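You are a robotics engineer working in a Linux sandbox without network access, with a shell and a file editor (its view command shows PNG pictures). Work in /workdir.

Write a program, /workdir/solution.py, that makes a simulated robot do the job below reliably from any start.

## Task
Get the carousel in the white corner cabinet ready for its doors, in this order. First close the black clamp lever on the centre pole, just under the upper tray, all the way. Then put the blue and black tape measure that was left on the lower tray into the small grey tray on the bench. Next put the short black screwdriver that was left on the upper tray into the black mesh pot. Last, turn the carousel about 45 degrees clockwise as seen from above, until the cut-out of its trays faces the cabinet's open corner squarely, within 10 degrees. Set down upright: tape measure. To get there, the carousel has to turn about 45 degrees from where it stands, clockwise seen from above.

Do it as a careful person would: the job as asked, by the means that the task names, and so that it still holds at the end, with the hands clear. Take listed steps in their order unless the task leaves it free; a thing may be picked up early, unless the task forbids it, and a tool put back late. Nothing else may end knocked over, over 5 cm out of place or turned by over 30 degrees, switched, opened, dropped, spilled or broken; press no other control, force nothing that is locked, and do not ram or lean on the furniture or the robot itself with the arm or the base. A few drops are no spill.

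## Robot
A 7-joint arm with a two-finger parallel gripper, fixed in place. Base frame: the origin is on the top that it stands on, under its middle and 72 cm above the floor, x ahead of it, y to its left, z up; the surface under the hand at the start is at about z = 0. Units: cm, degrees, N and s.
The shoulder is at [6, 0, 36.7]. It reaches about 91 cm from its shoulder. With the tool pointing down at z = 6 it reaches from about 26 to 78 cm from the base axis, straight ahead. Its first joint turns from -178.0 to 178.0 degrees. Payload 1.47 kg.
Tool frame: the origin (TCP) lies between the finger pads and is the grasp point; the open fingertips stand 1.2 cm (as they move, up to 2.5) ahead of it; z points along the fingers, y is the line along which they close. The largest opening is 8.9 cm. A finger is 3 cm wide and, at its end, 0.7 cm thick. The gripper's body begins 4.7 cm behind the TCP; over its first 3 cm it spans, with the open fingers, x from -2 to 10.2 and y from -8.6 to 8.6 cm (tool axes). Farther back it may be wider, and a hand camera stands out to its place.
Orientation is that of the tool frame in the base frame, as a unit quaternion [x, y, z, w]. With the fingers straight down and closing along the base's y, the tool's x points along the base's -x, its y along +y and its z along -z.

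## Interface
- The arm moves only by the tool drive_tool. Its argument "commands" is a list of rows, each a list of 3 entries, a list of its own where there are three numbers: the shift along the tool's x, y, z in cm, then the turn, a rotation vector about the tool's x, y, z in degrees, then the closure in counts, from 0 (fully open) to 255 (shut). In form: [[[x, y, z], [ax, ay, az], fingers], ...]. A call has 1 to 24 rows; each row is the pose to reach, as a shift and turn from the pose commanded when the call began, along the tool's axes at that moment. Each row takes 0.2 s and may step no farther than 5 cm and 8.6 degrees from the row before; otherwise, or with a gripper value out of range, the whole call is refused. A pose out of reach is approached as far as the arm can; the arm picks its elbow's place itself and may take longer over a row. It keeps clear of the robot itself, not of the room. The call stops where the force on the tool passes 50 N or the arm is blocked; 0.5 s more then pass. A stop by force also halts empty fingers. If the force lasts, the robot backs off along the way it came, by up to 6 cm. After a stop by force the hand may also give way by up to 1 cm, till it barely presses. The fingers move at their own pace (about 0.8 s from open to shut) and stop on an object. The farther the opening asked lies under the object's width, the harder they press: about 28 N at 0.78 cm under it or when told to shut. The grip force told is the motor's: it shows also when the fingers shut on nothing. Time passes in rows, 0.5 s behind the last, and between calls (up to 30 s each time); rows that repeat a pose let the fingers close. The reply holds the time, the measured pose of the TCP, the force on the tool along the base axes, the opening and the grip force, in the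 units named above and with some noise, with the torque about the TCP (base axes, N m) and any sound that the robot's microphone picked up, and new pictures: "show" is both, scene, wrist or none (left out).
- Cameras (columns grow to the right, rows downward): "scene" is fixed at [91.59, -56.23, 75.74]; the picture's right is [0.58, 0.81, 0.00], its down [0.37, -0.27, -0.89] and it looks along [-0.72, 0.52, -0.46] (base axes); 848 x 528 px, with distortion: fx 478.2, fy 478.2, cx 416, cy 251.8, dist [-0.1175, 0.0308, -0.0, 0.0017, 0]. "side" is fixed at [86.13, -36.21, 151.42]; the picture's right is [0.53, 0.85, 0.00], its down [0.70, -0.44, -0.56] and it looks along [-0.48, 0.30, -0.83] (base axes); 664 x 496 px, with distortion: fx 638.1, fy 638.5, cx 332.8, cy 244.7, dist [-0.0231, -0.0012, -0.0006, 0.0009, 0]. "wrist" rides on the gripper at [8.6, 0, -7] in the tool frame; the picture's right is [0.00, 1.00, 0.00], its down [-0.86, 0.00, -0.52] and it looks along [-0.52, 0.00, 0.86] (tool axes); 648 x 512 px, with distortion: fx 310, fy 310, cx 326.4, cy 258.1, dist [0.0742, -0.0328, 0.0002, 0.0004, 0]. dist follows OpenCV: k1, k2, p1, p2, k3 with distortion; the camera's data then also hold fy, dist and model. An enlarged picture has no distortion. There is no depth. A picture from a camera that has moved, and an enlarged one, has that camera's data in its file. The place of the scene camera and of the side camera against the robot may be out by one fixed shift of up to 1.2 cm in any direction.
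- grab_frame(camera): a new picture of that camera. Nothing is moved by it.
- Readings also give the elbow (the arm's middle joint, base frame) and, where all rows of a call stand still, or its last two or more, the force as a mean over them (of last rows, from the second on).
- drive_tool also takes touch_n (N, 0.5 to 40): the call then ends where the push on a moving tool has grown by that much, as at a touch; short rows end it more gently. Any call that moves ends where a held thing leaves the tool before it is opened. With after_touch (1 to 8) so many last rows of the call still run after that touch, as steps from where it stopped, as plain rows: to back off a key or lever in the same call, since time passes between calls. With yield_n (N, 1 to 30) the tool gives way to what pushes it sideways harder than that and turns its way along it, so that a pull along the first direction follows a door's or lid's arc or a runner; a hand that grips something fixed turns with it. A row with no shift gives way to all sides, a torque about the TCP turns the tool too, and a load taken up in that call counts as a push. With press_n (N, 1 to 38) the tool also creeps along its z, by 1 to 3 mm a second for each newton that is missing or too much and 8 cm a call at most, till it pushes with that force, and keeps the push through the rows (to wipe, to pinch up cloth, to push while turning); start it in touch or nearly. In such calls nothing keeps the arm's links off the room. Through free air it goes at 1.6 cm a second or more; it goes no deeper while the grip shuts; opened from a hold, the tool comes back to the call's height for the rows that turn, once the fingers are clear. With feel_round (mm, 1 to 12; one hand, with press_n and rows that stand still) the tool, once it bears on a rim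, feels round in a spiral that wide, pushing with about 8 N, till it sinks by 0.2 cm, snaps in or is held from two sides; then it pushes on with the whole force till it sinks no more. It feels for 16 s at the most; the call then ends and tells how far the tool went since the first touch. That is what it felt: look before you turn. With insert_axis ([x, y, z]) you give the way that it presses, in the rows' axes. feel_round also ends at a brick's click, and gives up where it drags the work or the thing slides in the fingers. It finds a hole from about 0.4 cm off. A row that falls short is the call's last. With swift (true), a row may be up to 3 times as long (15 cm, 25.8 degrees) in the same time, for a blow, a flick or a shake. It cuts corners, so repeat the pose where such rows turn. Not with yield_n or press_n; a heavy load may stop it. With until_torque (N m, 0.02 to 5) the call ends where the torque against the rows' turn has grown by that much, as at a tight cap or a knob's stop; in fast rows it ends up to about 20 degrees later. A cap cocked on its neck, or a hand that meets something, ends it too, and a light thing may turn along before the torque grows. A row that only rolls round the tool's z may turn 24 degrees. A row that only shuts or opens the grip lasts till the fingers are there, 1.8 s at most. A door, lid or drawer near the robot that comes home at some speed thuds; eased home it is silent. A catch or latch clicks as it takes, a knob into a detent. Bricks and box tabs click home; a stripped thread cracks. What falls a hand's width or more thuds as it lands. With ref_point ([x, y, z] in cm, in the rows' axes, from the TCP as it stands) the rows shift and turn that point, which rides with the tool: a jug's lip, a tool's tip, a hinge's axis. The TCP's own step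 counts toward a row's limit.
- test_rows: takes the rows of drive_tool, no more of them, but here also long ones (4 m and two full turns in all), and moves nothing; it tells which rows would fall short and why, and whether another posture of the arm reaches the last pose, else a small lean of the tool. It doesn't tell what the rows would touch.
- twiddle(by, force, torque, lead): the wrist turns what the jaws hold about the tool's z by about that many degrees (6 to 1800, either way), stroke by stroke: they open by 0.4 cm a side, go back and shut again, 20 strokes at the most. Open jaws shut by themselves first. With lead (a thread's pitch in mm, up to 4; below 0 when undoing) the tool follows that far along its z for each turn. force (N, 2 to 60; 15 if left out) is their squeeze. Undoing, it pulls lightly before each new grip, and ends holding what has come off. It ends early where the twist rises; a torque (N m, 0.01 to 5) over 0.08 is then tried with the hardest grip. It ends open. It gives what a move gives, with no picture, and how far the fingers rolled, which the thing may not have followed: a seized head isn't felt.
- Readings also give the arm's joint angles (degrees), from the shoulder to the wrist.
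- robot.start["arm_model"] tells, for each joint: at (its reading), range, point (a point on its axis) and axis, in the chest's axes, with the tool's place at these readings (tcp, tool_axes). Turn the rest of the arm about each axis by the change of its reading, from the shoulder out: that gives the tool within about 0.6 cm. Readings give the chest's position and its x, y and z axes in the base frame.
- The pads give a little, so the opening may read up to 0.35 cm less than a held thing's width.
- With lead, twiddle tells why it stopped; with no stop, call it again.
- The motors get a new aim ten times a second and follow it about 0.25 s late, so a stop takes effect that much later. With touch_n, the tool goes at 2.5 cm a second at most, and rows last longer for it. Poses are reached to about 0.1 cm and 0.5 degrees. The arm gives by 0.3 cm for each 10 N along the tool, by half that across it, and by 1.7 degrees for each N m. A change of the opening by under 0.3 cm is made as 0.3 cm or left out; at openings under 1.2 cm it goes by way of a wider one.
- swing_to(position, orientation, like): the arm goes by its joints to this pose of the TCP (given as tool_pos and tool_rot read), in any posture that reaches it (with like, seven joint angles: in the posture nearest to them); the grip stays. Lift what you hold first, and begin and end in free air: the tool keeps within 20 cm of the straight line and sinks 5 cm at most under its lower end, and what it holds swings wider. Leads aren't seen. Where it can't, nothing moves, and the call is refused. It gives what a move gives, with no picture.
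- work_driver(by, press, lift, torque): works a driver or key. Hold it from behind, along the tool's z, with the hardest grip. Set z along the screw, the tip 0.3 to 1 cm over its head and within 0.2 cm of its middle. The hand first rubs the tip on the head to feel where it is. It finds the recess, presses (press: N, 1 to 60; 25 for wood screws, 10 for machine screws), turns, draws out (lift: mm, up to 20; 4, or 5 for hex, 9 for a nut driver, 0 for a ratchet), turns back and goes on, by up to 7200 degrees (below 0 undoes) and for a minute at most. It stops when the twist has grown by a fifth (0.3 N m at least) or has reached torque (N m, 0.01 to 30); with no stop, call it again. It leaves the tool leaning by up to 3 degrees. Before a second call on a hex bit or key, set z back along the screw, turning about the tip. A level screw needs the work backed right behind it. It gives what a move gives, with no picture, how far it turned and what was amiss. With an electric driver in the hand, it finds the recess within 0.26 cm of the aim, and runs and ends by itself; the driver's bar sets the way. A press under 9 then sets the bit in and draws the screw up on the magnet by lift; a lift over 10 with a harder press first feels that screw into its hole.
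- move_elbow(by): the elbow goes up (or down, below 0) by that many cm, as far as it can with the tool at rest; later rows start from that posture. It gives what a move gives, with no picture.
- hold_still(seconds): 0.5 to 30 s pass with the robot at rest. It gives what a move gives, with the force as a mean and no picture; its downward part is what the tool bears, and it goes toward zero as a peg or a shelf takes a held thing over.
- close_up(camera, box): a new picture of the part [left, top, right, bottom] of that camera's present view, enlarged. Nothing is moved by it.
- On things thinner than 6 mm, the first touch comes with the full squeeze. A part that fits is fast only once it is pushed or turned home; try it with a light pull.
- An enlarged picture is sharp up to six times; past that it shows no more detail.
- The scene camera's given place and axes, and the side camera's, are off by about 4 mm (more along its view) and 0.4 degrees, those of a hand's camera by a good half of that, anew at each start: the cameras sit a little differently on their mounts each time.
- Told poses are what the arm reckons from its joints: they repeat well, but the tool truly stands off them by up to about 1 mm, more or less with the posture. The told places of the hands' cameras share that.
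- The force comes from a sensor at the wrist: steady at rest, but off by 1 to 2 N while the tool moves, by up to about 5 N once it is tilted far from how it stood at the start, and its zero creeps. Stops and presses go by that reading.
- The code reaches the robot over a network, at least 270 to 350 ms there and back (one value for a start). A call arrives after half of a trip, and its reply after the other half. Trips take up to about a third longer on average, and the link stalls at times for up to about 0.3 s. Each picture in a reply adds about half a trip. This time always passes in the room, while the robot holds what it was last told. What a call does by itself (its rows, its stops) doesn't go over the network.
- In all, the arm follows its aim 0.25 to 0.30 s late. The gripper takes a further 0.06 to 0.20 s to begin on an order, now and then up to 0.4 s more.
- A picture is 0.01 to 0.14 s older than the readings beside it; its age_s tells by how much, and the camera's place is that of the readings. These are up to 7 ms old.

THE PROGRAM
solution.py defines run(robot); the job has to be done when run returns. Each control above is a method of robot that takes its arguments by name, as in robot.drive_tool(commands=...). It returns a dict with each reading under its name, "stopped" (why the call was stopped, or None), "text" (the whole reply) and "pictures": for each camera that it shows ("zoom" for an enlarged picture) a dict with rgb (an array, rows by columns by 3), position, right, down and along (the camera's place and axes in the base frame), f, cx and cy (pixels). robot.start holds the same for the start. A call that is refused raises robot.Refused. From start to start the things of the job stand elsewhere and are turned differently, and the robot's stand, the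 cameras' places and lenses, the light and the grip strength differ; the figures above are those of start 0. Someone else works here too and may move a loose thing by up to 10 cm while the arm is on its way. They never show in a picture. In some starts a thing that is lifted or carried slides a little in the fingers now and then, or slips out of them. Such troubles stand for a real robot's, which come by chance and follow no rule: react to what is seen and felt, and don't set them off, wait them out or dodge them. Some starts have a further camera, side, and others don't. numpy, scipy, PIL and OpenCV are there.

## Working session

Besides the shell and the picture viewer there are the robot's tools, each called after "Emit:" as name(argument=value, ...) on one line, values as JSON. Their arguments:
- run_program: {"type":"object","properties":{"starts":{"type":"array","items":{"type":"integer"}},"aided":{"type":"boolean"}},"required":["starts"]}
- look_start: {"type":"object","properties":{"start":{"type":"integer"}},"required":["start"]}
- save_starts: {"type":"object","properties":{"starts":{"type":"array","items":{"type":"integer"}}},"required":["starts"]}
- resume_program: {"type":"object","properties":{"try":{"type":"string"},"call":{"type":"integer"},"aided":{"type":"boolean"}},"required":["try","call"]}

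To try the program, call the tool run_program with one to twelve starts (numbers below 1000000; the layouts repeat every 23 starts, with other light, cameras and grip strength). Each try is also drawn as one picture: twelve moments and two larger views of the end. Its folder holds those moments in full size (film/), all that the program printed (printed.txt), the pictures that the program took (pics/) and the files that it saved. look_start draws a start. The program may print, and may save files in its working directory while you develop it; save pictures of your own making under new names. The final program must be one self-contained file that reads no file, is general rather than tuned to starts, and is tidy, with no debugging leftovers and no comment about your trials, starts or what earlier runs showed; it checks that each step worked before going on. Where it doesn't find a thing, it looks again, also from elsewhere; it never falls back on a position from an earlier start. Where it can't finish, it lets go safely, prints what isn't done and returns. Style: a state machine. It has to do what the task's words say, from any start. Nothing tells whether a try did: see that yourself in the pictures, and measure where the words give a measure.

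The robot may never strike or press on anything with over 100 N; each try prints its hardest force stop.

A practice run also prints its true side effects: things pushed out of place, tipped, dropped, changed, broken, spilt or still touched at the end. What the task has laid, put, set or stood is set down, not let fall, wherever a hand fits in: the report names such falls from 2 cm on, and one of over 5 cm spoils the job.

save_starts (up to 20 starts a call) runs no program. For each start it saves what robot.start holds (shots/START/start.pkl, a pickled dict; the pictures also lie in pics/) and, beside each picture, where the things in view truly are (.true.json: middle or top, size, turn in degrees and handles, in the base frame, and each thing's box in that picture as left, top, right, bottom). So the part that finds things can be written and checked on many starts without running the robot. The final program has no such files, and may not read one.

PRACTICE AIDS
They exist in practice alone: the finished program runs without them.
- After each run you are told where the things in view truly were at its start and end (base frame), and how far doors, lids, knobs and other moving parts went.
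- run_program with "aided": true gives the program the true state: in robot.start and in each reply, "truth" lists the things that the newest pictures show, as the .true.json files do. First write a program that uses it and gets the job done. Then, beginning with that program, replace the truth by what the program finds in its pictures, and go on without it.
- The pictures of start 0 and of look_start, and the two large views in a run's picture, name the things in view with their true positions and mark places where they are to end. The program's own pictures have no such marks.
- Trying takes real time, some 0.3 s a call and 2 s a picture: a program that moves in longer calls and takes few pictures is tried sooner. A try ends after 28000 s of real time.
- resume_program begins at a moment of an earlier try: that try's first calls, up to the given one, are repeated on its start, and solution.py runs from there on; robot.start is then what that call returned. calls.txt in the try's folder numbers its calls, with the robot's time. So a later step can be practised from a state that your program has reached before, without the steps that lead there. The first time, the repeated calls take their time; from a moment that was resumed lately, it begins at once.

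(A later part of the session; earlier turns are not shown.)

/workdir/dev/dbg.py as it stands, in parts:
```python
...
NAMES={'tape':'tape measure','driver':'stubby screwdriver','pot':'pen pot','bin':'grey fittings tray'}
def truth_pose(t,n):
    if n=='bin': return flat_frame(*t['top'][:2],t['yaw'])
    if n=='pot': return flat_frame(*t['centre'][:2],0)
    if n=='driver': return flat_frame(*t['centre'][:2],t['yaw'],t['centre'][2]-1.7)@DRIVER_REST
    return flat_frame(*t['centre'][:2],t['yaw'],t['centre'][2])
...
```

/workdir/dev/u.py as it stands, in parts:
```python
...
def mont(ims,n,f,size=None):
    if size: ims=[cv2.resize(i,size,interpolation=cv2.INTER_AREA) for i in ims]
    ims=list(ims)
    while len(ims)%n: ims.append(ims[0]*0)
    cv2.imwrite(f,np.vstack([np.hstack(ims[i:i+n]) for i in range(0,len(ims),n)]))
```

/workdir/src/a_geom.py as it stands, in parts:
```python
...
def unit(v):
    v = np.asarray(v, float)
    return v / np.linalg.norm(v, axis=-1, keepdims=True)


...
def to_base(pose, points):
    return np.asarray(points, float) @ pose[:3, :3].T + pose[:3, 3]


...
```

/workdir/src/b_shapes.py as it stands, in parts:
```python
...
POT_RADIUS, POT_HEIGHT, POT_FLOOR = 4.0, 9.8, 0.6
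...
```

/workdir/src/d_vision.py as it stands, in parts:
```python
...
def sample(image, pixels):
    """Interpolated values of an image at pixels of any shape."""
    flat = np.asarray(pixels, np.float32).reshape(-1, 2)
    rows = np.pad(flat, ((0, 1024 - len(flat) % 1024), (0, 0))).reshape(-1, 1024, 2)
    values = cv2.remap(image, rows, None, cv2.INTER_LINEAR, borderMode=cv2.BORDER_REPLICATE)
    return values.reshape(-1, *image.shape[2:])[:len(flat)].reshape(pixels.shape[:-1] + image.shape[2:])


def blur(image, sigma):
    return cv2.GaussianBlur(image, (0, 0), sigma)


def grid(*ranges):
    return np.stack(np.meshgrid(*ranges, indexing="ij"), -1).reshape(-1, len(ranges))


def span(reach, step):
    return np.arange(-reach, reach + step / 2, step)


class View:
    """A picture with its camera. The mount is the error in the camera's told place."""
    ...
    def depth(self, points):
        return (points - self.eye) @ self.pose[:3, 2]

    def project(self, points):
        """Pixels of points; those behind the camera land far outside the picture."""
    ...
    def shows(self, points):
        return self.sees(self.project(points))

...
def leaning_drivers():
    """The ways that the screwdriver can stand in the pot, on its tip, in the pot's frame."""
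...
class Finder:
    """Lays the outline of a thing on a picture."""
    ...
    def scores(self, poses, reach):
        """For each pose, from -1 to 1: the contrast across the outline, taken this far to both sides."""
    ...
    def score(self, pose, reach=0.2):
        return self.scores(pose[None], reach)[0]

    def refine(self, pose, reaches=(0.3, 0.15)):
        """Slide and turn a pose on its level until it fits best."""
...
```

```bash
cd /workdir && cat src/a_geom.py src/b_shapes.py src/e_motion.py
```

```text
"""Get the corner cabinet's carousel ready for its doors.

A state machine closes the clamp lever, moves the tape measure to the grey tray and the
screwdriver to the mesh pot, and turns the carousel square. The program knows the shapes of
the things and of the arm; where they are it finds in its pictures. Units: cm, degrees, N.
"""
import itertools
from collections import Counter, namedtuple
from functools import cached_property

import cv2
import numpy as np
from scipy.optimize import least_squares, minimize
from scipy.spatial.transform import Rotation

X, Y, Z = np.eye(3)


# ---------------------------------------------------------------- geometry

def unit(v):
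    v = np.asarray(v, float)
    return v / np.linalg.norm(v, axis=-1, keepdims=True)


def rot(axis, degrees):
    """Rotation matrix about an axis, or a stack of them for an array of angles."""
    x, y, z = unit(axis)
    k = np.array([[0, -z, y], [z, 0, -x], [-y, x, 0]])
    a = np.radians(degrees)[..., None, None]
    return np.eye(3) + np.sin(a) * k + (1 - np.cos(a)) * (k @ k)


def heading(degrees):
    a = np.radians(degrees)
    return np.stack([np.cos(a), np.sin(a), np.zeros_like(a)], -1)


def bearing(v):
    return np.degrees(np.arctan2(v[1], v[0]))


def wrap(degrees, period=360):
    return (degrees + period / 2) % period - period / 2


def frame(origin, axes=np.eye(3)):
    pose = np.eye(4)
    pose[:3, :3], pose[:3, 3] = axes, origin
    return pose


def flat_frame(x, y, yaw, z=0.0):
    return frame([x, y, z], rot(Z, yaw))


def tool_frame(tcp, along, closing):
    """Tool pose whose fingers point along one direction and close along another."""
    z = unit(along)
    y = unit(closing - z * (closing @ z))
    return frame(tcp, np.column_stack([np.cross(y, z), y, z]))


def shifted(pose, by):
    return frame(pose[:3, 3] + by, pose[:3, :3])


def backed_off(pose, by):
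    return shifted(pose, -by * pose[:3, 2])


def moved_in_plane(pose, moves, plane):
    """The pose after each move: a turn about the z axis of the plane's frame, and shifts along its x and y."""
    steps = np.tile(np.eye(4), (len(moves), 1, 1))
    steps[:, :3, :3], steps[:, :2, 3] = rot(Z, moves[:, 2]), moves[:, :2]
    return plane @ steps @ np.linalg.inv(plane) @ pose


def to_base(pose, points):
    return np.asarray(points, float) @ pose[:3, :3].T + pose[:3, 3]


def to_local(pose, points):
    return (np.asarray(points, float) - pose[:3, 3]) @ pose[:3, :3]


def offset(a, b):
    """Shift and rotation vector that lead from pose a to pose b, in a's axes."""
    step = np.linalg.inv(a) @ b
    return step[:3, 3], Rotation.from_matrix(step[:3, :3]).as_rotvec(degrees=True)


def alike(a, b):
    shift, spin = offset(a, b)
    return np.linalg.norm(shift) < 1.5 and np.linalg.norm(spin) < 12


def between(a, b, step=1.5, turn=5.0):
    """Poses along the straight way from a to b, without a."""
    shift, spin = offset(a, b)
    n = int(np.ceil(max(np.linalg.norm(shift) / step, np.linalg.norm(spin) / turn, 1)))
    return [a @ frame(shift * t, Rotation.from_rotvec(spin * t, degrees=True).as_matrix())
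            for t in np.arange(1, n + 1) / n]


def arc(radius, first, last, count, z=0.0):
    return radius * heading(np.linspace(first, last, count)) + z * Z


def beyond(*excess):
    """Signed distance to a solid from the amounts by which each of its sides is passed."""
    outside = np.sqrt(sum(np.maximum(e, 0) ** 2 for e in excess))
    return outside + np.minimum(np.maximum.reduce(excess), 0)


def box_distance(p, low, high):
    return beyond(*[np.maximum(low[i] - p[..., i], p[..., i] - high[i]) for i in range(3)])


def post_distance(p, x, y, radius, low, high):
    return beyond(np.hypot(p[..., 0] - x, p[..., 1] - y) - radius,
                  np.maximum(low - p[..., 2], p[..., 2] - high))


def rod_distance(p, a, b, radius):
    a, b = np.asarray(a, float), np.asarray(b, float)
    t = np.clip((p - a) @ (b - a) / ((b - a) @ (b - a)), 0, 1)
    return np.linalg.norm(p - a - t[..., None] * (b - a), axis=-1) - radius


# ---------------------------------------------------------------- shapes
# Cabinet frame: origin on the bench under the pole, x out through the open corner.
# Carousel frame: the same origin, x through the middle of the trays' cut-out.

LOWER_TRAY, UPPER_TRAY = 9.4, 40.9
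TRAY_DEPTH, TRAY_LIP = 2.3, 1.2
RAIL_RADIUS, RAIL_HEIGHT, RAIL_EDGE = 40.25, 4.3, 7.8
RIB_RADII, RIB_END = np.arange(9.0, 37.1, 3.5), 49.7
POLE_RADIUS, TURN_TO_MAKE = 1.25, 45.0
PANEL_INNER, PANEL_OUTER, PANEL_FRONT, PANEL_BACK, PANEL_TOP = 42.1, 44.0, 9.5, -46.8, 85.5
LEVER_BEARING, LEVER_PIVOT, LEVER_TRAVEL = -93.0, np.array([7.4, 34.6]), 70.0
LEVER_SPINE = np.array([[7.6, 34.6], [8.1, 31.3], [10.3, 28.2], [13.9, 26.9]])
BIN_HALF, BIN_HEIGHT, BIN_FLOOR = np.array([5.2, 7.2]), 4.6, 0.3
POT_RADIUS, POT_HEIGHT, POT_FLOOR = 4.0, 9.8, 0.6
STAND_TOP = 10.0
STAND_LOW, STAND_HIGH, MAST = (-14, -13.2, 0), (14, 21.2, STAND_TOP), (-9.5, 16.5)

# Along the bench's edges, from the pole: its front edge, and room kept for the doors and tools.
BENCH_EDGE, DOOR_TOP, CLUTTER_TOP = 77.2, 5.8, 6.5
BENCH = (-50, -50, 0), (BENCH_EDGE, 150, 0)
LEVELS = UPPER_TRAY, STAND_TOP, LOWER_TRAY, DOOR_TOP, 0.0
DOOR_SIDES, DOOR_ENDS = ((-16.4, 14.3), (19.5, 49.8)), (55.8, 130.0)
BENCH_CLUTTER = [((-17, 55, 0), (50.5, 137, DOOR_TOP)), ((26, 55, 0), (34, 62, 11)), ((-1, 55, 0), (7, 62, 11)),
                 ((39, 21, 0), (47, 49, 5.5)), ((-60, 44, 0), (-17, 140, 10))]


def rail_outline():
    """The rail round a carousel tray, in the carousel frame."""
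    edge = [(2.7, 2.7), (4.2, 2.3), (7.5, 2.6), (20, RAIL_EDGE), (35, RAIL_EDGE), (37.3, 7.1), (39.2, 5.2)]
    half = np.column_stack([edge, np.zeros(len(edge))]) @ rot(Z, -45).T
    half = np.vstack([half, arc(RAIL_RADIUS, -41.7, -180, 56)])
    return np.vstack([half, half[-2:0:-1] * [1, -1, 1]])


def rail_distance_map(reach=60, cell=0.1):
    size = int(2 * reach / cell) + 1
    inside = np.zeros((size, size), np.uint8)
    cv2.fillPoly(inside, [np.round((rail_outline()[:, :2] + reach) / cell).astype(np.int32)], 1)
    table = cell * (cv2.distanceTransform(1 - inside, cv2.DIST_L2, 5)
                    - cv2.distanceTransform(inside, cv2.DIST_L2, 5))

    def look_up(p):
        i = np.clip((p[..., :2] + reach) / cell + 0.5, 0, size - 1).astype(int)
        return table[i[..., 1], i[..., 0]]
    return look_up


outside_rail = rail_distance_map()


def lever_points(points, opening):
    """Points (radius, height) of the open lever at another opening, in the carousel frame."""
    a = np.radians(LEVER_TRAVEL - opening)
    turn = np.array([[np.cos(a), np.sin(a)], [-np.sin(a), np.cos(a)]])
    r, z = np.moveaxis((np.asarray(points) - LEVER_PIVOT) @ turn.T + LEVER_PIVOT, -1, 0)
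    return r[..., None] * heading(LEVER_BEARING) + z[..., None] * Z


def tape_distance(p):
    face = np.where(p[..., 2] > 0, np.hypot(p[..., 0], p[..., 2]) - 3.6,
                    beyond(np.abs(p[..., 0]) - 3.6, -3.35 - p[..., 2]))
    return beyond(face, np.abs(p[..., 1]) - 1.75)


def driver_distance(p):
    return np.minimum(rod_distance(p, (-3.0, 0, 0), (-1.0, 0, 0), 1.8), rod_distance(p, (0, 0, 0), (4.4, 0, 0), 0.3))


def pot_distance(p):
    return beyond(np.abs(np.hypot(p[..., 0], p[..., 1]) - POT_RADIUS) - 0.2, p[..., 2] - POT_HEIGHT)


def bin_distance(p):
    flare = 0.1 * np.clip(BIN_HEIGHT - p[..., 2], 0, BIN_HEIGHT)
    wall = beyond(np.abs(p[..., 0]) - BIN_HALF[0] + flare, np.abs(p[..., 1]) - BIN_HALF[1] + flare)
    return beyond(np.abs(wall) - 0.15, p[..., 2] - BIN_HEIGHT)


SOLIDS = {"tape": tape_distance, "driver": driver_distance, "pot": pot_distance, "bin": bin_distance}
TAPE_HALF_HEIGHT, DRIVER_TIP, HANDLE_WIDTH = 3.35, 4.8, 3.5
# How the tape measure can rest, with the height of its middle: upright, on either side, on its back or its front.
TAPE_STANCES = [(np.eye(3), TAPE_HALF_HEIGHT), (rot(X, 90), 1.8), (rot(X, -90), 1.8), (rot(Y, -98), 3.55), (rot(Y, 90), 3.5)]
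DRIVER_REST = frame(1.33 * Z, rot(Y, 6.6))
LOAD_BALLS = {
    "tape": np.array([(x, 0, z, 1.6) for x in (-2, 0, 2) for z in (-1.75, 0)] + [(-1, 0, 1.6, 1.6), (1.2, 0, 1.6, 1.7)]
                     + [(x, y, -3.05, 0.3) for x in (-3.3, 3.3) for y in (-1.25, 1.25)]),
    "driver": np.array([(-3.0, 0, 0, 1.8), (-2, 0, 0, 1.7), (-0.7, 0, 0, 1.4), (1.6, 0, 0, 0.3), (3, 0, 0, 0.3),
                        (4.5, 0, 0, 0.3)])}


# Balls that cover the arm's links, with all joints at zero: link, x, y, z, radius.
LINK_BALLS = np.array([
    (0, 6, 0, 14, 5.0), (0, 6, 0, 19, 4.8), (0, 6, 0, 24, 4.8), (0, 6, 0, 29, 4.9),
    (0, 6, -1, 36, 5.1), (0, 6, 3, 36.7, 5.0),
    (1, 6, 7.3, 36.7, 5.4), (1, 6, 7.3, 42, 5.3), (1, 6, 7.3, 47, 5.2), (1, 6, 0, 47, 4.9),
    (1, 6, 0, 52, 4.6), (1, 6, 0, 56, 4.5),
    (2, 6.8, 0, 60, 4.5), (2, 9, 1, 63.5, 4.5), (2, 11.25, 1.5, 66, 4.8), (2, 11.25, -3, 66, 4.4),
    (3, 11.25, -7.3, 66, 4.7), (3, 7.4, -7.2, 70, 4.2), (3, 3.5, -6.6, 74, 4.6), (3, 3.5, -3, 74, 4.3),
    (3, 3.5, 0.3, 74, 4.6), (3, 3.5, 0, 79, 4.4), (3, 3.5, 0, 83, 4.4),
    (4, 3.5, -0.5, 86.5, 4.4), (4, 3.5, -4.5, 90.5, 3.9), (4, 3.5, -6.6, 95, 3.7),
    (4, 3.5, -6.2, 100.25, 4.4), (4, 3.5, -2.5, 100.25, 4.1),
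    (5, 3.5, 0.3, 100.25, 4.3), (5, -0.4, 0, 100.6, 4.1), (5, -4.2, 0, 100.3, 4.4), (5, -3.6, 0, 104.5, 4.2)])

# Balls that cover the gripper's body and what is mounted on it, in the tool frame.
BODY_BALLS = np.array(
    [(0, 0, -16.5, 4.0), (0, -4.4, -16.5, 1.4), (-4.2, 0, -8.8, 1.9), (-4.2, 0, -10.8, 1.9),
     (9.3, 0, -8.2, 2.4), (6.2, 0, -10.6, 1.3)]
    + [(0, y, -13, 3.8) for y in (-1.2, 1.2)] + [(0, y, -9.7, 3.2) for y in (-2.1, 2.1)]
    + [(x, y, -6.3, 1.9) for x in (-0.9, 0.9) for y in (-3.5, -1.2, 1.2, 3.5)])
# The fingers' largest opening, and how far the middle of their pads stands ahead of the TCP.
FULL_OPENING, PADS = 8.89, 0.9


def finger_reach(opening):
    """How far the fingertips stand ahead of the TCP."""
    return np.interp(opening, [0, 3.7, 6.0, 7.5, FULL_OPENING], [2.5, 2.4, 2.1, 1.7, 1.2])


def finger_balls(opening):
    half, tip = opening / 2, finger_reach(opening)
    knee = [np.interp(opening, [0, 3.7, FULL_OPENING], v) for v in ([4.3, 6.0, 7.8], [-4.4, -5.0, -6.8])]
    balls = [(x, half + 0.33, tip - back, 0.4) for x in (-1.25, 1.25) for back in (0.35, 1.5, 2.6, 3.7)]
    balls += [(0, half + 0.33, tip - 0.35, 0.4), (0, half + 0.6, tip - 1.4, 0.8), (0, half + 0.6, tip - 2.9, 0.8)]
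    balls += [(x, half + 0.9, tip - 4.6, 0.9) for x in (-0.7, 0.7)]
    balls += [(0, half + 2.4, tip - 6.0, 1.2), (0, *knee, 1.2)]
    return np.vstack([balls, np.array(balls) * [1, -1, 1, 1]])


# ---------------------------------------------------------------- moving

class Setback(Exception):
    """A step did not work out; the state machine decides what follows."""


class Slipped(Setback):
    """The held thing has left the fingers."""


class Hand:
    """Moves the robot and keeps its latest readings."""

    def __init__(self, robot, planner):
        self.robot, self.planner, self.arm = robot, planner, planner.arm
        self.counts, self.load = 0, None
        self.note(robot.start)
        self.camera = np.linalg.inv(self.pose) @ View(robot.start["pictures"]["wrist"]).pose

    def note(self, reply):
        self.reply = reply
        self.q = np.array(reply["joint angles"], float)
        self.pose = frame(reply["tool_pos"], Rotation.from_quat(reply["tool_rot"]).as_matrix())
        self.opening = reply["grip_width"]
        if self.load is not None and (self.opening < 0.1 or "left the tool" in (reply["stopped"] or "")):
            self.load = None
            raise Slipped("the held thing left the fingers")
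        return reply["stopped"]

    def command(self, control, **arguments):
        """Give the robot an order that moves it. Returns why it was stopped, or None."""
        try:
            return self.note(getattr(self.robot, control)(**arguments))
        except self.robot.Refused as refusal:
            raise Setback(f"{control} was refused: {refusal}") from refusal

    def balls(self, with_load):
        """Balls round the fingers, and round what they hold, in the base frame."""
        balls = np.vstack([finger_balls(self.opening)] + ([self.load] if with_load and self.load is not None else []))
        return np.column_stack([to_base(self.pose, balls[:, :3]), balls[:, 3] + 0.35])

    def weigh(self):
        self.command("hold_still", seconds=0.6)
        return -self.reply["contact_force"][2]

    def set_opening(self, opening):
        self.counts = int(np.clip(round(255 * (1 - opening / FULL_OPENING)), 0, 255))
        self.command("drive_tool", commands=[[[0, 0, 0], [0, 0, 0], self.counts]])

    def drive(self, poses, step=1.5, **options):
        """Drive the tool straight from pose to pose. Returns why it was stopped, or None."""
        rows = [p for a, b in zip([self.pose, *poses], poses) for p in between(a, b, step, 4 * step)]
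        for i in range(0, len(rows), 23):
            commands = [[*(v.tolist() for v in offset(self.pose, p)), self.counts] for p in rows[i:i + 23]]
            stopped = self.command("drive_tool", commands=commands + commands[-1:], **options)
            if stopped:
                return stopped
        return None

    def short_of(self, pose):
        return np.linalg.norm(self.pose[:3, 3] - pose[:3, 3])

    def swing(self, way):
        """Go along joint waypoints. Returns False if the arm strayed from them."""
        for a, b in zip(way, way[1:]):
            for q in self.legs(a, b):
                pose = self.arm.pose(q)[0]
                stopped = self.command("swing_to", position=pose[:3, 3].tolist(), like=q.tolist(),
                                       orientation=Rotation.from_matrix(pose[:3, :3]).as_quat().tolist())
                if stopped:
                    self.weigh()
                    raise Setback(f"a swing was stopped: {stopped}")
                if self.planner.apart(self.q, q) > 3 or self.planner.effort(self.q, q) > 30:
                    return False
        return True

    def legs(self, a, b):
        """Split a joint move into legs that keep the tool near the straight line, and are safe with another elbow.

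        Short legs are slow ones, so a load goes in short legs.
        """
        links = self.arm.links(np.linspace(a, b, 7))
        poses, rise = links[6] @ self.arm.tool, self.arm.elbow_rise(links)
        bow = np.linalg.norm(poses[:, :3, 3] - np.linspace(*poses[[0, -1], :3, 3], 7), axis=1).max()
        gentle = self.load is None or np.linalg.norm(poses[-1, :3, 3] - poses[0, :3, 3]) < 6
        if gentle and self.planner.effort(a, b) < 70 and bow < 4 and rise[0] - rise[-1] < max(3, rise[-1] - 4):
            kept = self.arm.reach(poses[-1], a)[0][0]
            others = np.linspace(a, self.arm.reach(poses[-1], [kept, 2 * b - kept])[0], 9)[2:].reshape(-1, 7)
            arm_room = self.planner.arm_clearance(others, self.opening, self.load).min()
            hand_room = self.planner.hand_clearance(self.arm.pose(others), self.opening, self.load).min()
            if self.planner.effort(kept, b) < 6 or min(arm_room + 0.7, hand_room) > 0:
                return [b]
        return self.legs(a, (a + b) / 2) + self.legs((a + b) / 2, b)

    def go(self, postures):
        """Move to one of the postures by a free path; returns its index."""
        for _ in range(4):
            way = PathSearch(self.planner, self.q, postures, self.opening, self.load).find(120)
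            if way is None:
                break
            if self.swing(way):
                return int(np.argmin(self.planner.effort(np.array(postures), way[-1])))
        raise Setback("no free path was found")

    def aim_camera(self, eyes, target):
        """Point the wrist camera at the target from one of the places, the earlier the better.

        If it can be, the target is set high in the picture, clear of the fingers. An empty hand opens there.
        """
        cameras = [tool_frame(eye, target - eye, np.cross(target - eye, X + 0.3 * Y + 0.1 * Z)) for eye in eyes]
        choices = grid(range(len(eyes)), range(0, 360, 30), (-16, 0) if self.load is None else (-16,))
        poses = np.array([cameras[i] @ frame(0 * Z, rot(Z, roll) @ rot(X, tilt)) @ np.linalg.inv(self.camera)
                          for i, roll, tilt in choices]).reshape(-1, 4, 4)
        opening = FULL_OPENING if self.load is None else self.opening
        room = self.planner.hand_clearance(poses, opening, self.load)
        good = np.nonzero(room > 1.5)[0]
        merits = np.minimum(room[good], 3) - choices[good] @ [0.15, 0, 0.1]
        ways = self.planner.ranked(poses[good, None], merits, self.q, opening, self.load)
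        if not ways:
            raise Setback("no posture reaches the place to look from")
        self.go([first for _, first, _ in ways[:6]])
        if self.load is None and self.counts:
            self.set_opening(FULL_OPENING)

    def has_room(self, course, margin, without=()):
        """Whether the arm and the hand can drive a course that begins where they are."""
        course = np.array(course)
        arm_room = self.planner.follow(self.q[None], course[None], self.opening, self.load)[2][0]
        return arm_room > -0.4 and self.planner.hand_clearance(course[1:], self.opening, self.load, without).min() > margin

    def drive_to_any(self, poses):
        """Drive straight to the first of the poses for which there is room."""
        for pose in poses:
            if self.has_room([self.pose, *between(self.pose, pose, 3, 10)], 1.0):
                self.drive([pose], step=2)
                return
```

```bash
cd /workdir && cat dev/x7.py; echo ------; cat dev/x10.py; echo ------; cat dev/runpot.py; echo -----; cat dev/lib.py; echo ----; cat dev/mk.sh; echo ---; cat dev/v27.py
```

```text
# datasets: held pictures, pot pictures
from lib import *
def pack(pic):
    p={k:v for k,v in pic.items() if k!='rgb'};p['png']=cv2.imencode('.png',np.asarray(pic['rgb']))[1];return p
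H=[];POT=[]
for r in sorted(glob.glob('../runs/0*/log.pkl')):
    if r[8:11]<'016' or r[8:11]=='022': continue
    L=pickle.load(open(r,'rb'));M=pickle.load(open(r.replace('log.pkl','moves.pkl'),'rb'));groups={}
    for i,e in enumerate(L):
        if 'pos' not in e or e['cam'] not in('wrist','zoom'): continue
        T={t['name']:t for t in e['truth'] or []}
        if NAMES['pot'] in T:
            P=truth_pose(T[NAMES['pot']],'pot');v=View(e['pic']);dr=T.get(NAMES['driver'])
            inside=dr is not None and np.linalg.norm(np.array(dr['centre'][:2])-P[:2,3])<4 and dr['centre'][2]<7
            if v.shows(to_base(P,lathe([(0,4),(9.8,4)]))).all() and np.linalg.norm(v.eye-P[:3,3])<50 and e['w']>6 and T[NAMES['pot']].get('tilt',0)<5:
                POT.append(dict(run=r[8:-8],i=i,pic=pack(e['pic']),w=e['w'],pose=logpose(e),pot=P,inside=inside,dr=dr))
        if e['cam']!='wrist': continue
        for name in('tape','driver'):
            t=T.get(NAMES[name])
            if t is None or np.linalg.norm(np.array(t['centre'])-e['pos'])>6.5: continue
            cl=[m for m in M if m[0]<e['n'] and m[1]=='drive_tool' and len(m[2]['commands'])==1]
            if not cl or cl[-1][2]['commands'][0][2]!=255: continue
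            cl=cl[-1];prev=[x for x in L if x['n']<cl[0] and any(a['name']==NAMES[name] for a in x['truth'] or [])]
            t0=[a for a in prev[-1]['truth'] if a['name']==NAMES[name]][0]
            if t0['tilt']>5: continue
            tool=frame(cl[3]['tool_pos'],Rotation.from_quat(cl[3]['tool_rot']).as_matrix());P=truth_pose(t0,name)
            g=np.linalg.inv(P)@tool
            ax=max(range(3),key=lambda a:abs(g[a,1]));y=np.eye(3)[ax]*np.sign(g[ax,1]);g2=tool_frame(g[:3,3]*(1-np.abs(y)) if name=='tape' or ax==1 else g[:3,3],g[:3,2]-y*(y@g[:3,2]),y)
            off=to_local(logpose(e),t['centre'])-to_local(g2,to_local(P,t0['centre']))
            groups.setdefault((name,cl[0]),[]).append(dict(run=r[8:-8],i=i,name=name,pic=pack(e['pic']),w=e['w'],pose=logpose(e),g=g2,off=off,tag=e['tag']))
    H+=list(groups.values())
pickle.dump(H,open('held.pkl','wb'));pickle.dump(POT,open('pots.pkl','wb'))
print(len(H),Counter((h[0]['name'],len(h)) for h in H),len(POT),Counter((p['inside'],'fy' in p['pic']) for p in POT))
for name in('tape','driver'): print(name,np.sort([np.linalg.norm(h[-1]['off']) for h in H if h[0]['name']==name]).round(1))
------
import os
from lib import *
from x8 import viewof
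np.set_printoptions(precision=2,suppress=True,linewidth=220)
POT=pickle.load(open('pots.pkl','rb'))
for n in(198,200):
    p=u.loadpic(glob.glob(f'../runs/024_start66/pics/{n}_*.png')[0]);p['png']=cv2.imencode('.png',p.pop('rgb'))[1]
    POT.append(dict(run='024_66',pic=p,w=8.8,pose=frame(900*Z),pot=flat_frame(12.1,-20.7,0),inside=False))
LD=leaning_drivers()
if __name__=='__main__':
    rows=[]
    for k,d in enumerate(POT):
        v=viewof(d);F=Finder('pot',v);pot=F.refine(d['pot']);s=Finder('handle',v).scores(pot@LD,0.5)
        rows.append((k,d['inside'],'fy' not in d['pic'],np.degrees(np.arcsin(unit(v.eye-pot[:3,3]-4*Z)[2])),s.max(),F.score(pot)))
    R=np.array(rows,float);np.save('x10.npy',R)
    for z in(1,0):
        print('zoom',z,'pos',np.sort(R[(R[:,1]==1)&(R[:,2]==z),4]));print('   neg',np.sort(R[(R[:,1]==0)&(R[:,2]==z),4])[-25:])
    print(R[-2:]);neg=R[R[:,1]==0];pos=R[R[:,1]==1];sel=[*neg[np.argsort(-neg[:,4])[:8],0],*pos[np.argsort(pos[:,4])[:16],0]];ims=[]
    for k in map(int,sel):
        d=POT[k];v=viewof(d);im=cv2.imdecode(d['pic']['png'],1)[:,:,::-1];m=d['pot'][:3,3]+5*Z;c=v.project(m);s=v.f*7/v.depth(m)
        im=cv2.warpAffine(im,np.array([[s/90,0,c[0]-s],[0,s/90,c[1]-s]]),(180,180),flags=cv2.INTER_LINEAR|cv2.WARP_INVERSE_MAP)
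        im=np.clip(255*(im/255.)**0.7,0,255).astype(np.uint8);cv2.putText(im,'%d %d r%.0f %.2f'%(k,d['inside'],R[k,3],R[k,4]),(2,12),0,.42,(0,0,255),1);ims.append(im)
    u.mont(ims,8,'../m.png')
------
def shots(job,robot):
    eyes=job.eyes
    for rise in (88,30,72,30,22,88):
        try:
            robot.tag='potshot %d'%rise;pot=job.room.things['pot']
            v=eyes.look_at(pot[:3,3]+5*Z,(rise,),28);eyes.zoom(v,pot[:3,3]+5*Z,8)
        except Setback as e: print('rise',rise,e)
def run(robot):
    robot=Tap(robot,False);job=Job(robot)
    import io,contextlib
    try:
        job.survey();job.find_things();shots(job,robot)
        job.to_do=['driver'];state=job.pick
        for _ in range(8):
            try: state=state()
            except Slipped: state=job.recover
            except Setback as e: print(e)
            if state==job.check_placed: break
        shots(job,robot)
    finally: robot.save()
-----
import sys,time,glob,pickle;sys.path.insert(0,'/workdir')
import u
exec(''.join(open(f).read() for f in sorted(glob.glob('/workdir/src/[a-z]*.py')))+open('/workdir/dev/dbg.py').read())
def setup(n):
    class R:start=u.start(n)
    R.start['truth']=list(u.truth(n).values());room=Room();T=truth_room(R,room);truth_things(T,room);arm=Arm(R.start);return room,arm,Planner(arm,room),np.array(R.start['joint angles'])
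def logpose(e): return frame(e['pos'],Rotation.from_quat(e['rot']).as_matrix())
HE={0:[-0.05,-0.05,0.47,0.03,-0.06,0.18],7:[0.17,-0.1,-0.52,0.12,0.3,-0.1]}
def calpic(s,i,M=None):
    L=pickle.load(open(f'/workdir/runs/006_start{s}/log.pkl','rb'));p=dict(L[i]['pic']);x=HE[s]
    cam=View(p).pose
    if L[i]['cam']=='zoom':
        j=i
        while L[j]['cam']=='zoom': j-=1
        base=View(L[j]['pic']).pose
    else: base=cam
    P=base@frame(x[:3],Rotation.from_rotvec(x[3:],degrees=True).as_matrix())@np.linalg.inv(base)@cam
    if M is not None: P=np.linalg.inv(M)@P
    p.update(position=P[:3,3],right=P[:3,0],down=P[:3,1],along=P[:3,2]);return p
----
#!/bin/bash
cd /workdir; cat src/[a-h]*.py dev/dbg.py dev/$1 > solution.py
---
# tape search on all logged wrist pictures: best true score/err and best false score
from lib import *
np.set_printoptions(precision=2,suppress=True,linewidth=200)
name=sys.argv[1];key=NAMES[name];rows=[]
for r in sorted(glob.glob(sys.argv[2])):
    n=int(r.split('start')[1]);room,arm,pl,q=setup(n)
    L=pickle.load(open(r+'/log.pkl','rb'));seen=[]
    for i,e in enumerate(L):
        if e['cam']!='wrist' or 'pos' not in e or e['w']<6: continue
        if any(np.linalg.norm(np.array(e['pos'])-p)<1 for p in seen): continue
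        seen.append(np.array(e['pos']))
        T={t['name']:t for t in e['truth'] or []}
        if 'carousel' in T: room.turn=T['carousel']['now']
        v=View(e['pic']);fb=finger_balls(e['w']);v.hide(np.column_stack([to_base(logpose(e),fb[:,:3]),fb[:,3]+.35]))
        F=Finder(name,v);fits=F.search(room,LEVELS,v.eye+30*v.pose[:3,2],55);fits=[F.refine(f) for f in fits[:4]]
        P=truth_pose(T[key],name) if key in T else None
        err=[np.linalg.norm(f[:3,3]-P[:3,3]) if P is not None else 99 for f in fits];sc=[F.score(f) for f in fits]
        tr=[(round(s,2),round(x,2),k+100*(fits[k][2,2]<.9)) for k,(s,x) in enumerate(zip(sc,err)) if x<1.5][:1];fa=[(round(s,2),round(x),f[:3,3].round().tolist()) for s,x,f in zip(sc,err,fits) if x>=1.5][:1]
        vis=F.shares_in_sight(P[None])[0] if P is not None else 0
        rows.append((r[8:],i,vis,P[2,3] if P is not None else -1,np.linalg.norm(P[:3,3]-v.eye) if P is not None else 0,tr[0] if tr else (0,9,9),fa[0] if fa else (0,0,0)))
f=lambda x:str(x).replace('np.float64','')
for lo,hi in((30,50),(10,16),(0,6)):
    R=[x for x in rows if x[2]>.9 and lo<x[3]<hi and 14<x[4]<50]
    print('z',lo,'scores',np.sort([x[5][0] for x in R]));print('  err',np.sort([x[5][1] for x in R]));print('  notfirst',f([(x[0],x[1]) for x in R if x[5][2]>0]))
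print('false',f(sorted([(x[6],x[0],x[1]) for x in rows if x[6][1]>6],reverse=True)[:8]))
```

```bash
cd /workdir/dev && export OMP_NUM_THREADS=1 && cat > x11.py <<'EOF'
# contact sheet of the pot shots
from lib import *
rows=[]
for r in sorted(glob.glob('../runs/026_*/log.pkl')):
    L=pickle.load(open(r,'rb'));ims=[]
    for i,e in enumerate(L):
        if 'pos' in e and str(e.get('tag','')).startswith('potshot') and e['cam']=='zoom':
            T={t['name']:t for t in e['truth'] or []};P=truth_pose(T[NAMES['pot']],'pot');v=View(e['pic'])
            m=P[:3,3]+5*Z;c=v.project(m);s=v.f*7/v.depth(m)
            im=cv2.warpAffine(np.asarray(e['pic']['rgb']),np.array([[s/65,0,c[0]-s],[0,s/65,c[1]-s]]),(130,130),flags=cv2.INTER_AREA|cv2.WARP_INVERSE_MAP)
            im=np.clip(255*(im/255.)**0.7,0,255).astype(np.uint8);cv2.putText(im,'%s r%.0f'%(r[17:-8],np.degrees(np.arcsin(unit(v.eye-m)[2]))),(2,12),0,.42,(255,0,0),1);ims.append(im)
    print(r,len(ims))
    rows+= (ims+[np.zeros((130,130,3),np.uint8)]*12)[:12]
u.mont(rows,12,'../m.png')
EOF
python x11.py; cat ../u.py 2>/dev/null | head -5; grep -n "def mont" -A8 u.py
```

```text
../runs/026_start12/log.pkl 13
../runs/026_start18/log.pkl 14
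../runs/026_start20/log.pkl 13
../runs/026_start3/log.pkl 13
../runs/026_start76/log.pkl 13
../runs/026_start77/log.pkl 16
../runs/026_start78/log.pkl 14
../runs/026_start8/log.pkl 13
57:def mont(ims,n,f,size=None):
58-    if size: ims=[cv2.resize(i,size,interpolation=cv2.INTER_AREA) for i in ims]
59-    ims=list(ims)
60-    while len(ims)%n: ims.append(ims[0]*0)
61-    cv2.imwrite(f,np.vstack([np.hstack(ims[i:i+n]) for i in range(0,len(ims),n)]))
```

View /workdir/m.png

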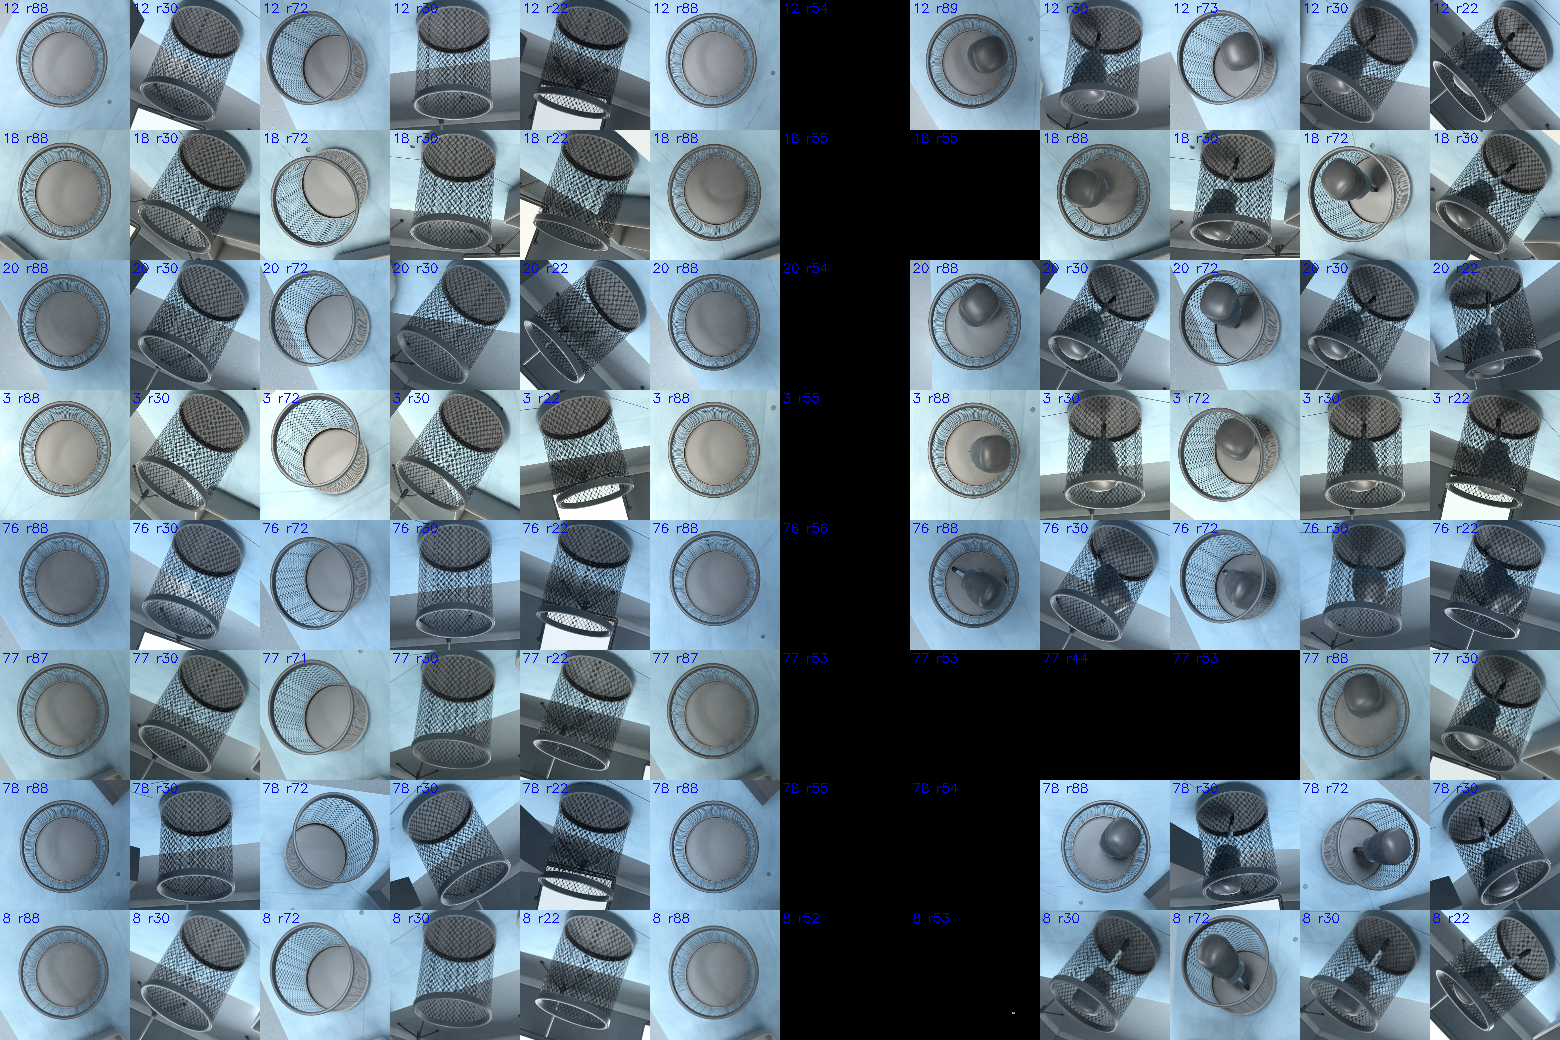

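```bash
cd /workdir/dev && export OMP_NUM_THREADS=1 && cat > x12.py <<'EOF'
from lib import *
np.set_printoptions(precision=2,suppress=True,linewidth=220)
LD=leaning_drivers();rows=[]
for r in sorted(glob.glob('../runs/026_*/log.pkl')):
    L=pickle.load(open(r,'rb'))
    for i,e in enumerate(L):
        if 'pos' in e and str(e.get('tag','')).startswith('potshot') and e['cam']=='zoom':
            T={t['name']:t for t in e['truth'] or []}
            if NAMES['pot'] not in T: continue
            P=truth_pose(T[NAMES['pot']],'pot');v=View(e['pic']);m=P[:3,3]+5*Z
            if not v.shows(m) or np.linalg.norm(v.eye-m)>40: continue
            dr=T.get(NAMES['driver']);inside=dr is not None and np.linalg.norm(np.array(dr['centre'][:2])-P[:2,3])<4 and dr['centre'][2]<7
            F=Finder('pot',v);pot=F.refine(P,(0.5,0.3,0.15));rise=np.degrees(np.arcsin(unit(v.eye-m)[2]))
            H=Finder('handle',v);s=[H.scores(pot@LD,g).max() for g in (0.5,0.3,0.2)]
            # roughness of the floor
            pts=grid(span(3,.1),span(3,.1),[POT_FLOOR]);pts=pts[np.hypot(*pts[:,:2].T)<2.9]
            sc=v.f/v.depth(pot[:3,3]);g=blur(v.gray,0.12*sc);dy,dx=np.gradient(g);mag=sample(np.hypot(dx,dy)*sc,v.project(to_base(pot,pts)))
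            rows.append((int(r[17:-8]),inside,rise,F.score(pot),*s,np.percentile(mag,90),np.percentile(mag,97)))
R=np.array(rows,float)
for lo,hi in((80,91),(65,80),(26,35),(15,26)):
    for ins in (0,1):
        S=R[(R[:,2]>lo)&(R[:,2]<hi)&(R[:,1]==ins)]
        print(lo,hi,'inside',ins,len(S),'min',S[:,3:].min(0),'max',S[:,3:].max(0))
EOF
python x12.py
```

```text
80 91 inside 0 16 min [0.74 0.15 0.09 0.08 0.12 0.15] max [0.87 0.32 0.22 0.19 0.29 0.42]
80 91 inside 1 15 min [0.62 0.6  0.5  0.43 0.6  1.02] max [0.89 0.79 0.69 0.65 1.08 1.83]
65 80 inside 0 8 min [0.69 0.17 0.16 0.16 0.51 0.85] max [0.8  0.28 0.23 0.2  1.2  1.72]
65 80 inside 1 8 min [0.52 0.51 0.41 0.39 0.85 1.46] max [0.71 0.72 0.71 0.7  1.72 2.71]
26 35 inside 0 16 min [0.24 0.24 0.22 0.2  0.93 1.07] max [0.43 0.45 0.39 0.34 1.32 1.51]
26 35 inside 1 16 min [0.23 0.44 0.41 0.36 0.89 1.09] max [0.43 0.73 0.65 0.59 1.49 2.94]
15 26 inside 0 8 min [0.16 0.38 0.32 0.31 1.06 1.38] max [0.39 0.56 0.48 0.44 1.36 2.02]
15 26 inside 1 8 min [0.18 0.52 0.38 0.36 1.29 1.92] max [0.39 0.8  0.67 0.53 1.79 3.52]
```

```bash
cd /workdir/dev && export OMP_NUM_THREADS=1 && ls ../runs | cut -c1-3 | uniq -c | tr '\n' ' '; ls -d ../runs/02[0-3]*/log.pkl | wc -l; (timeout 550 python v27.py tape '../runs/021_*' > /tmp/a.txt 2>&1 &) ; timeout 550 python v27.py tape '../runs/023_*' > /tmp/b.txt 2>&1; sleep 5; cat /tmp/b.txt; cat /tmp/a.txt
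```

```text
      2 003       1 004       1 005       2 006       2 007       4 008       6 009       4 012       2 013       1 014       1 015       6 016       8 017       1 018       1 019       4 020       8 021      10 022       8 023      12 024       5 025       8 026 30
Traceback (most recent call last):
  File "/workdir/dev/v27.py", line 6, in <module>
    n=int(r.split('start')[1]);room,arm,pl,q=setup(n)
                                             ~~~~~^^^
  File "/workdir/dev/lib.py", line 5, in setup
    class R:start=u.start(n)
  File "/workdir/dev/lib.py", line 5, in R
    class R:start=u.start(n)
                  ~~~~~~~^^^
  File "/workdir/dev/u.py", line 4, in start
    def start(s): return pickle.load(open(f'/workdir/shots/{s}/start.pkl','rb'))
                                     ~~~~^^^^^^^^^^^^^^^^^^^^^^^^^^^^^^^^^^^^^^
FileNotFoundError: [Errno 2] No such file or directory: '/workdir/shots/56/start.pkl'
Traceback (most recent call last):
  File "/workdir/dev/v27.py", line 6, in <module>
    n=int(r.split('start')[1]);room,arm,pl,q=setup(n)
                                             ~~~~~^^^
  File "/workdir/dev/lib.py", line 5, in setup
    class R:start=u.start(n)
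  File "/workdir/dev/lib.py", line 5, in R
    class R:start=u.start(n)
                  ~~~~~~~^^^
  File "/workdir/dev/u.py", line 4, in start
    def start(s): return pickle.load(open(f'/workdir/shots/{s}/start.pkl','rb'))
                                     ~~~~^^^^^^^^^^^^^^^^^^^^^^^^^^^^^^^^^^^^^^
FileNotFoundError: [Errno 2] No such file or directory: '/workdir/shots/32/start.pkl'
```

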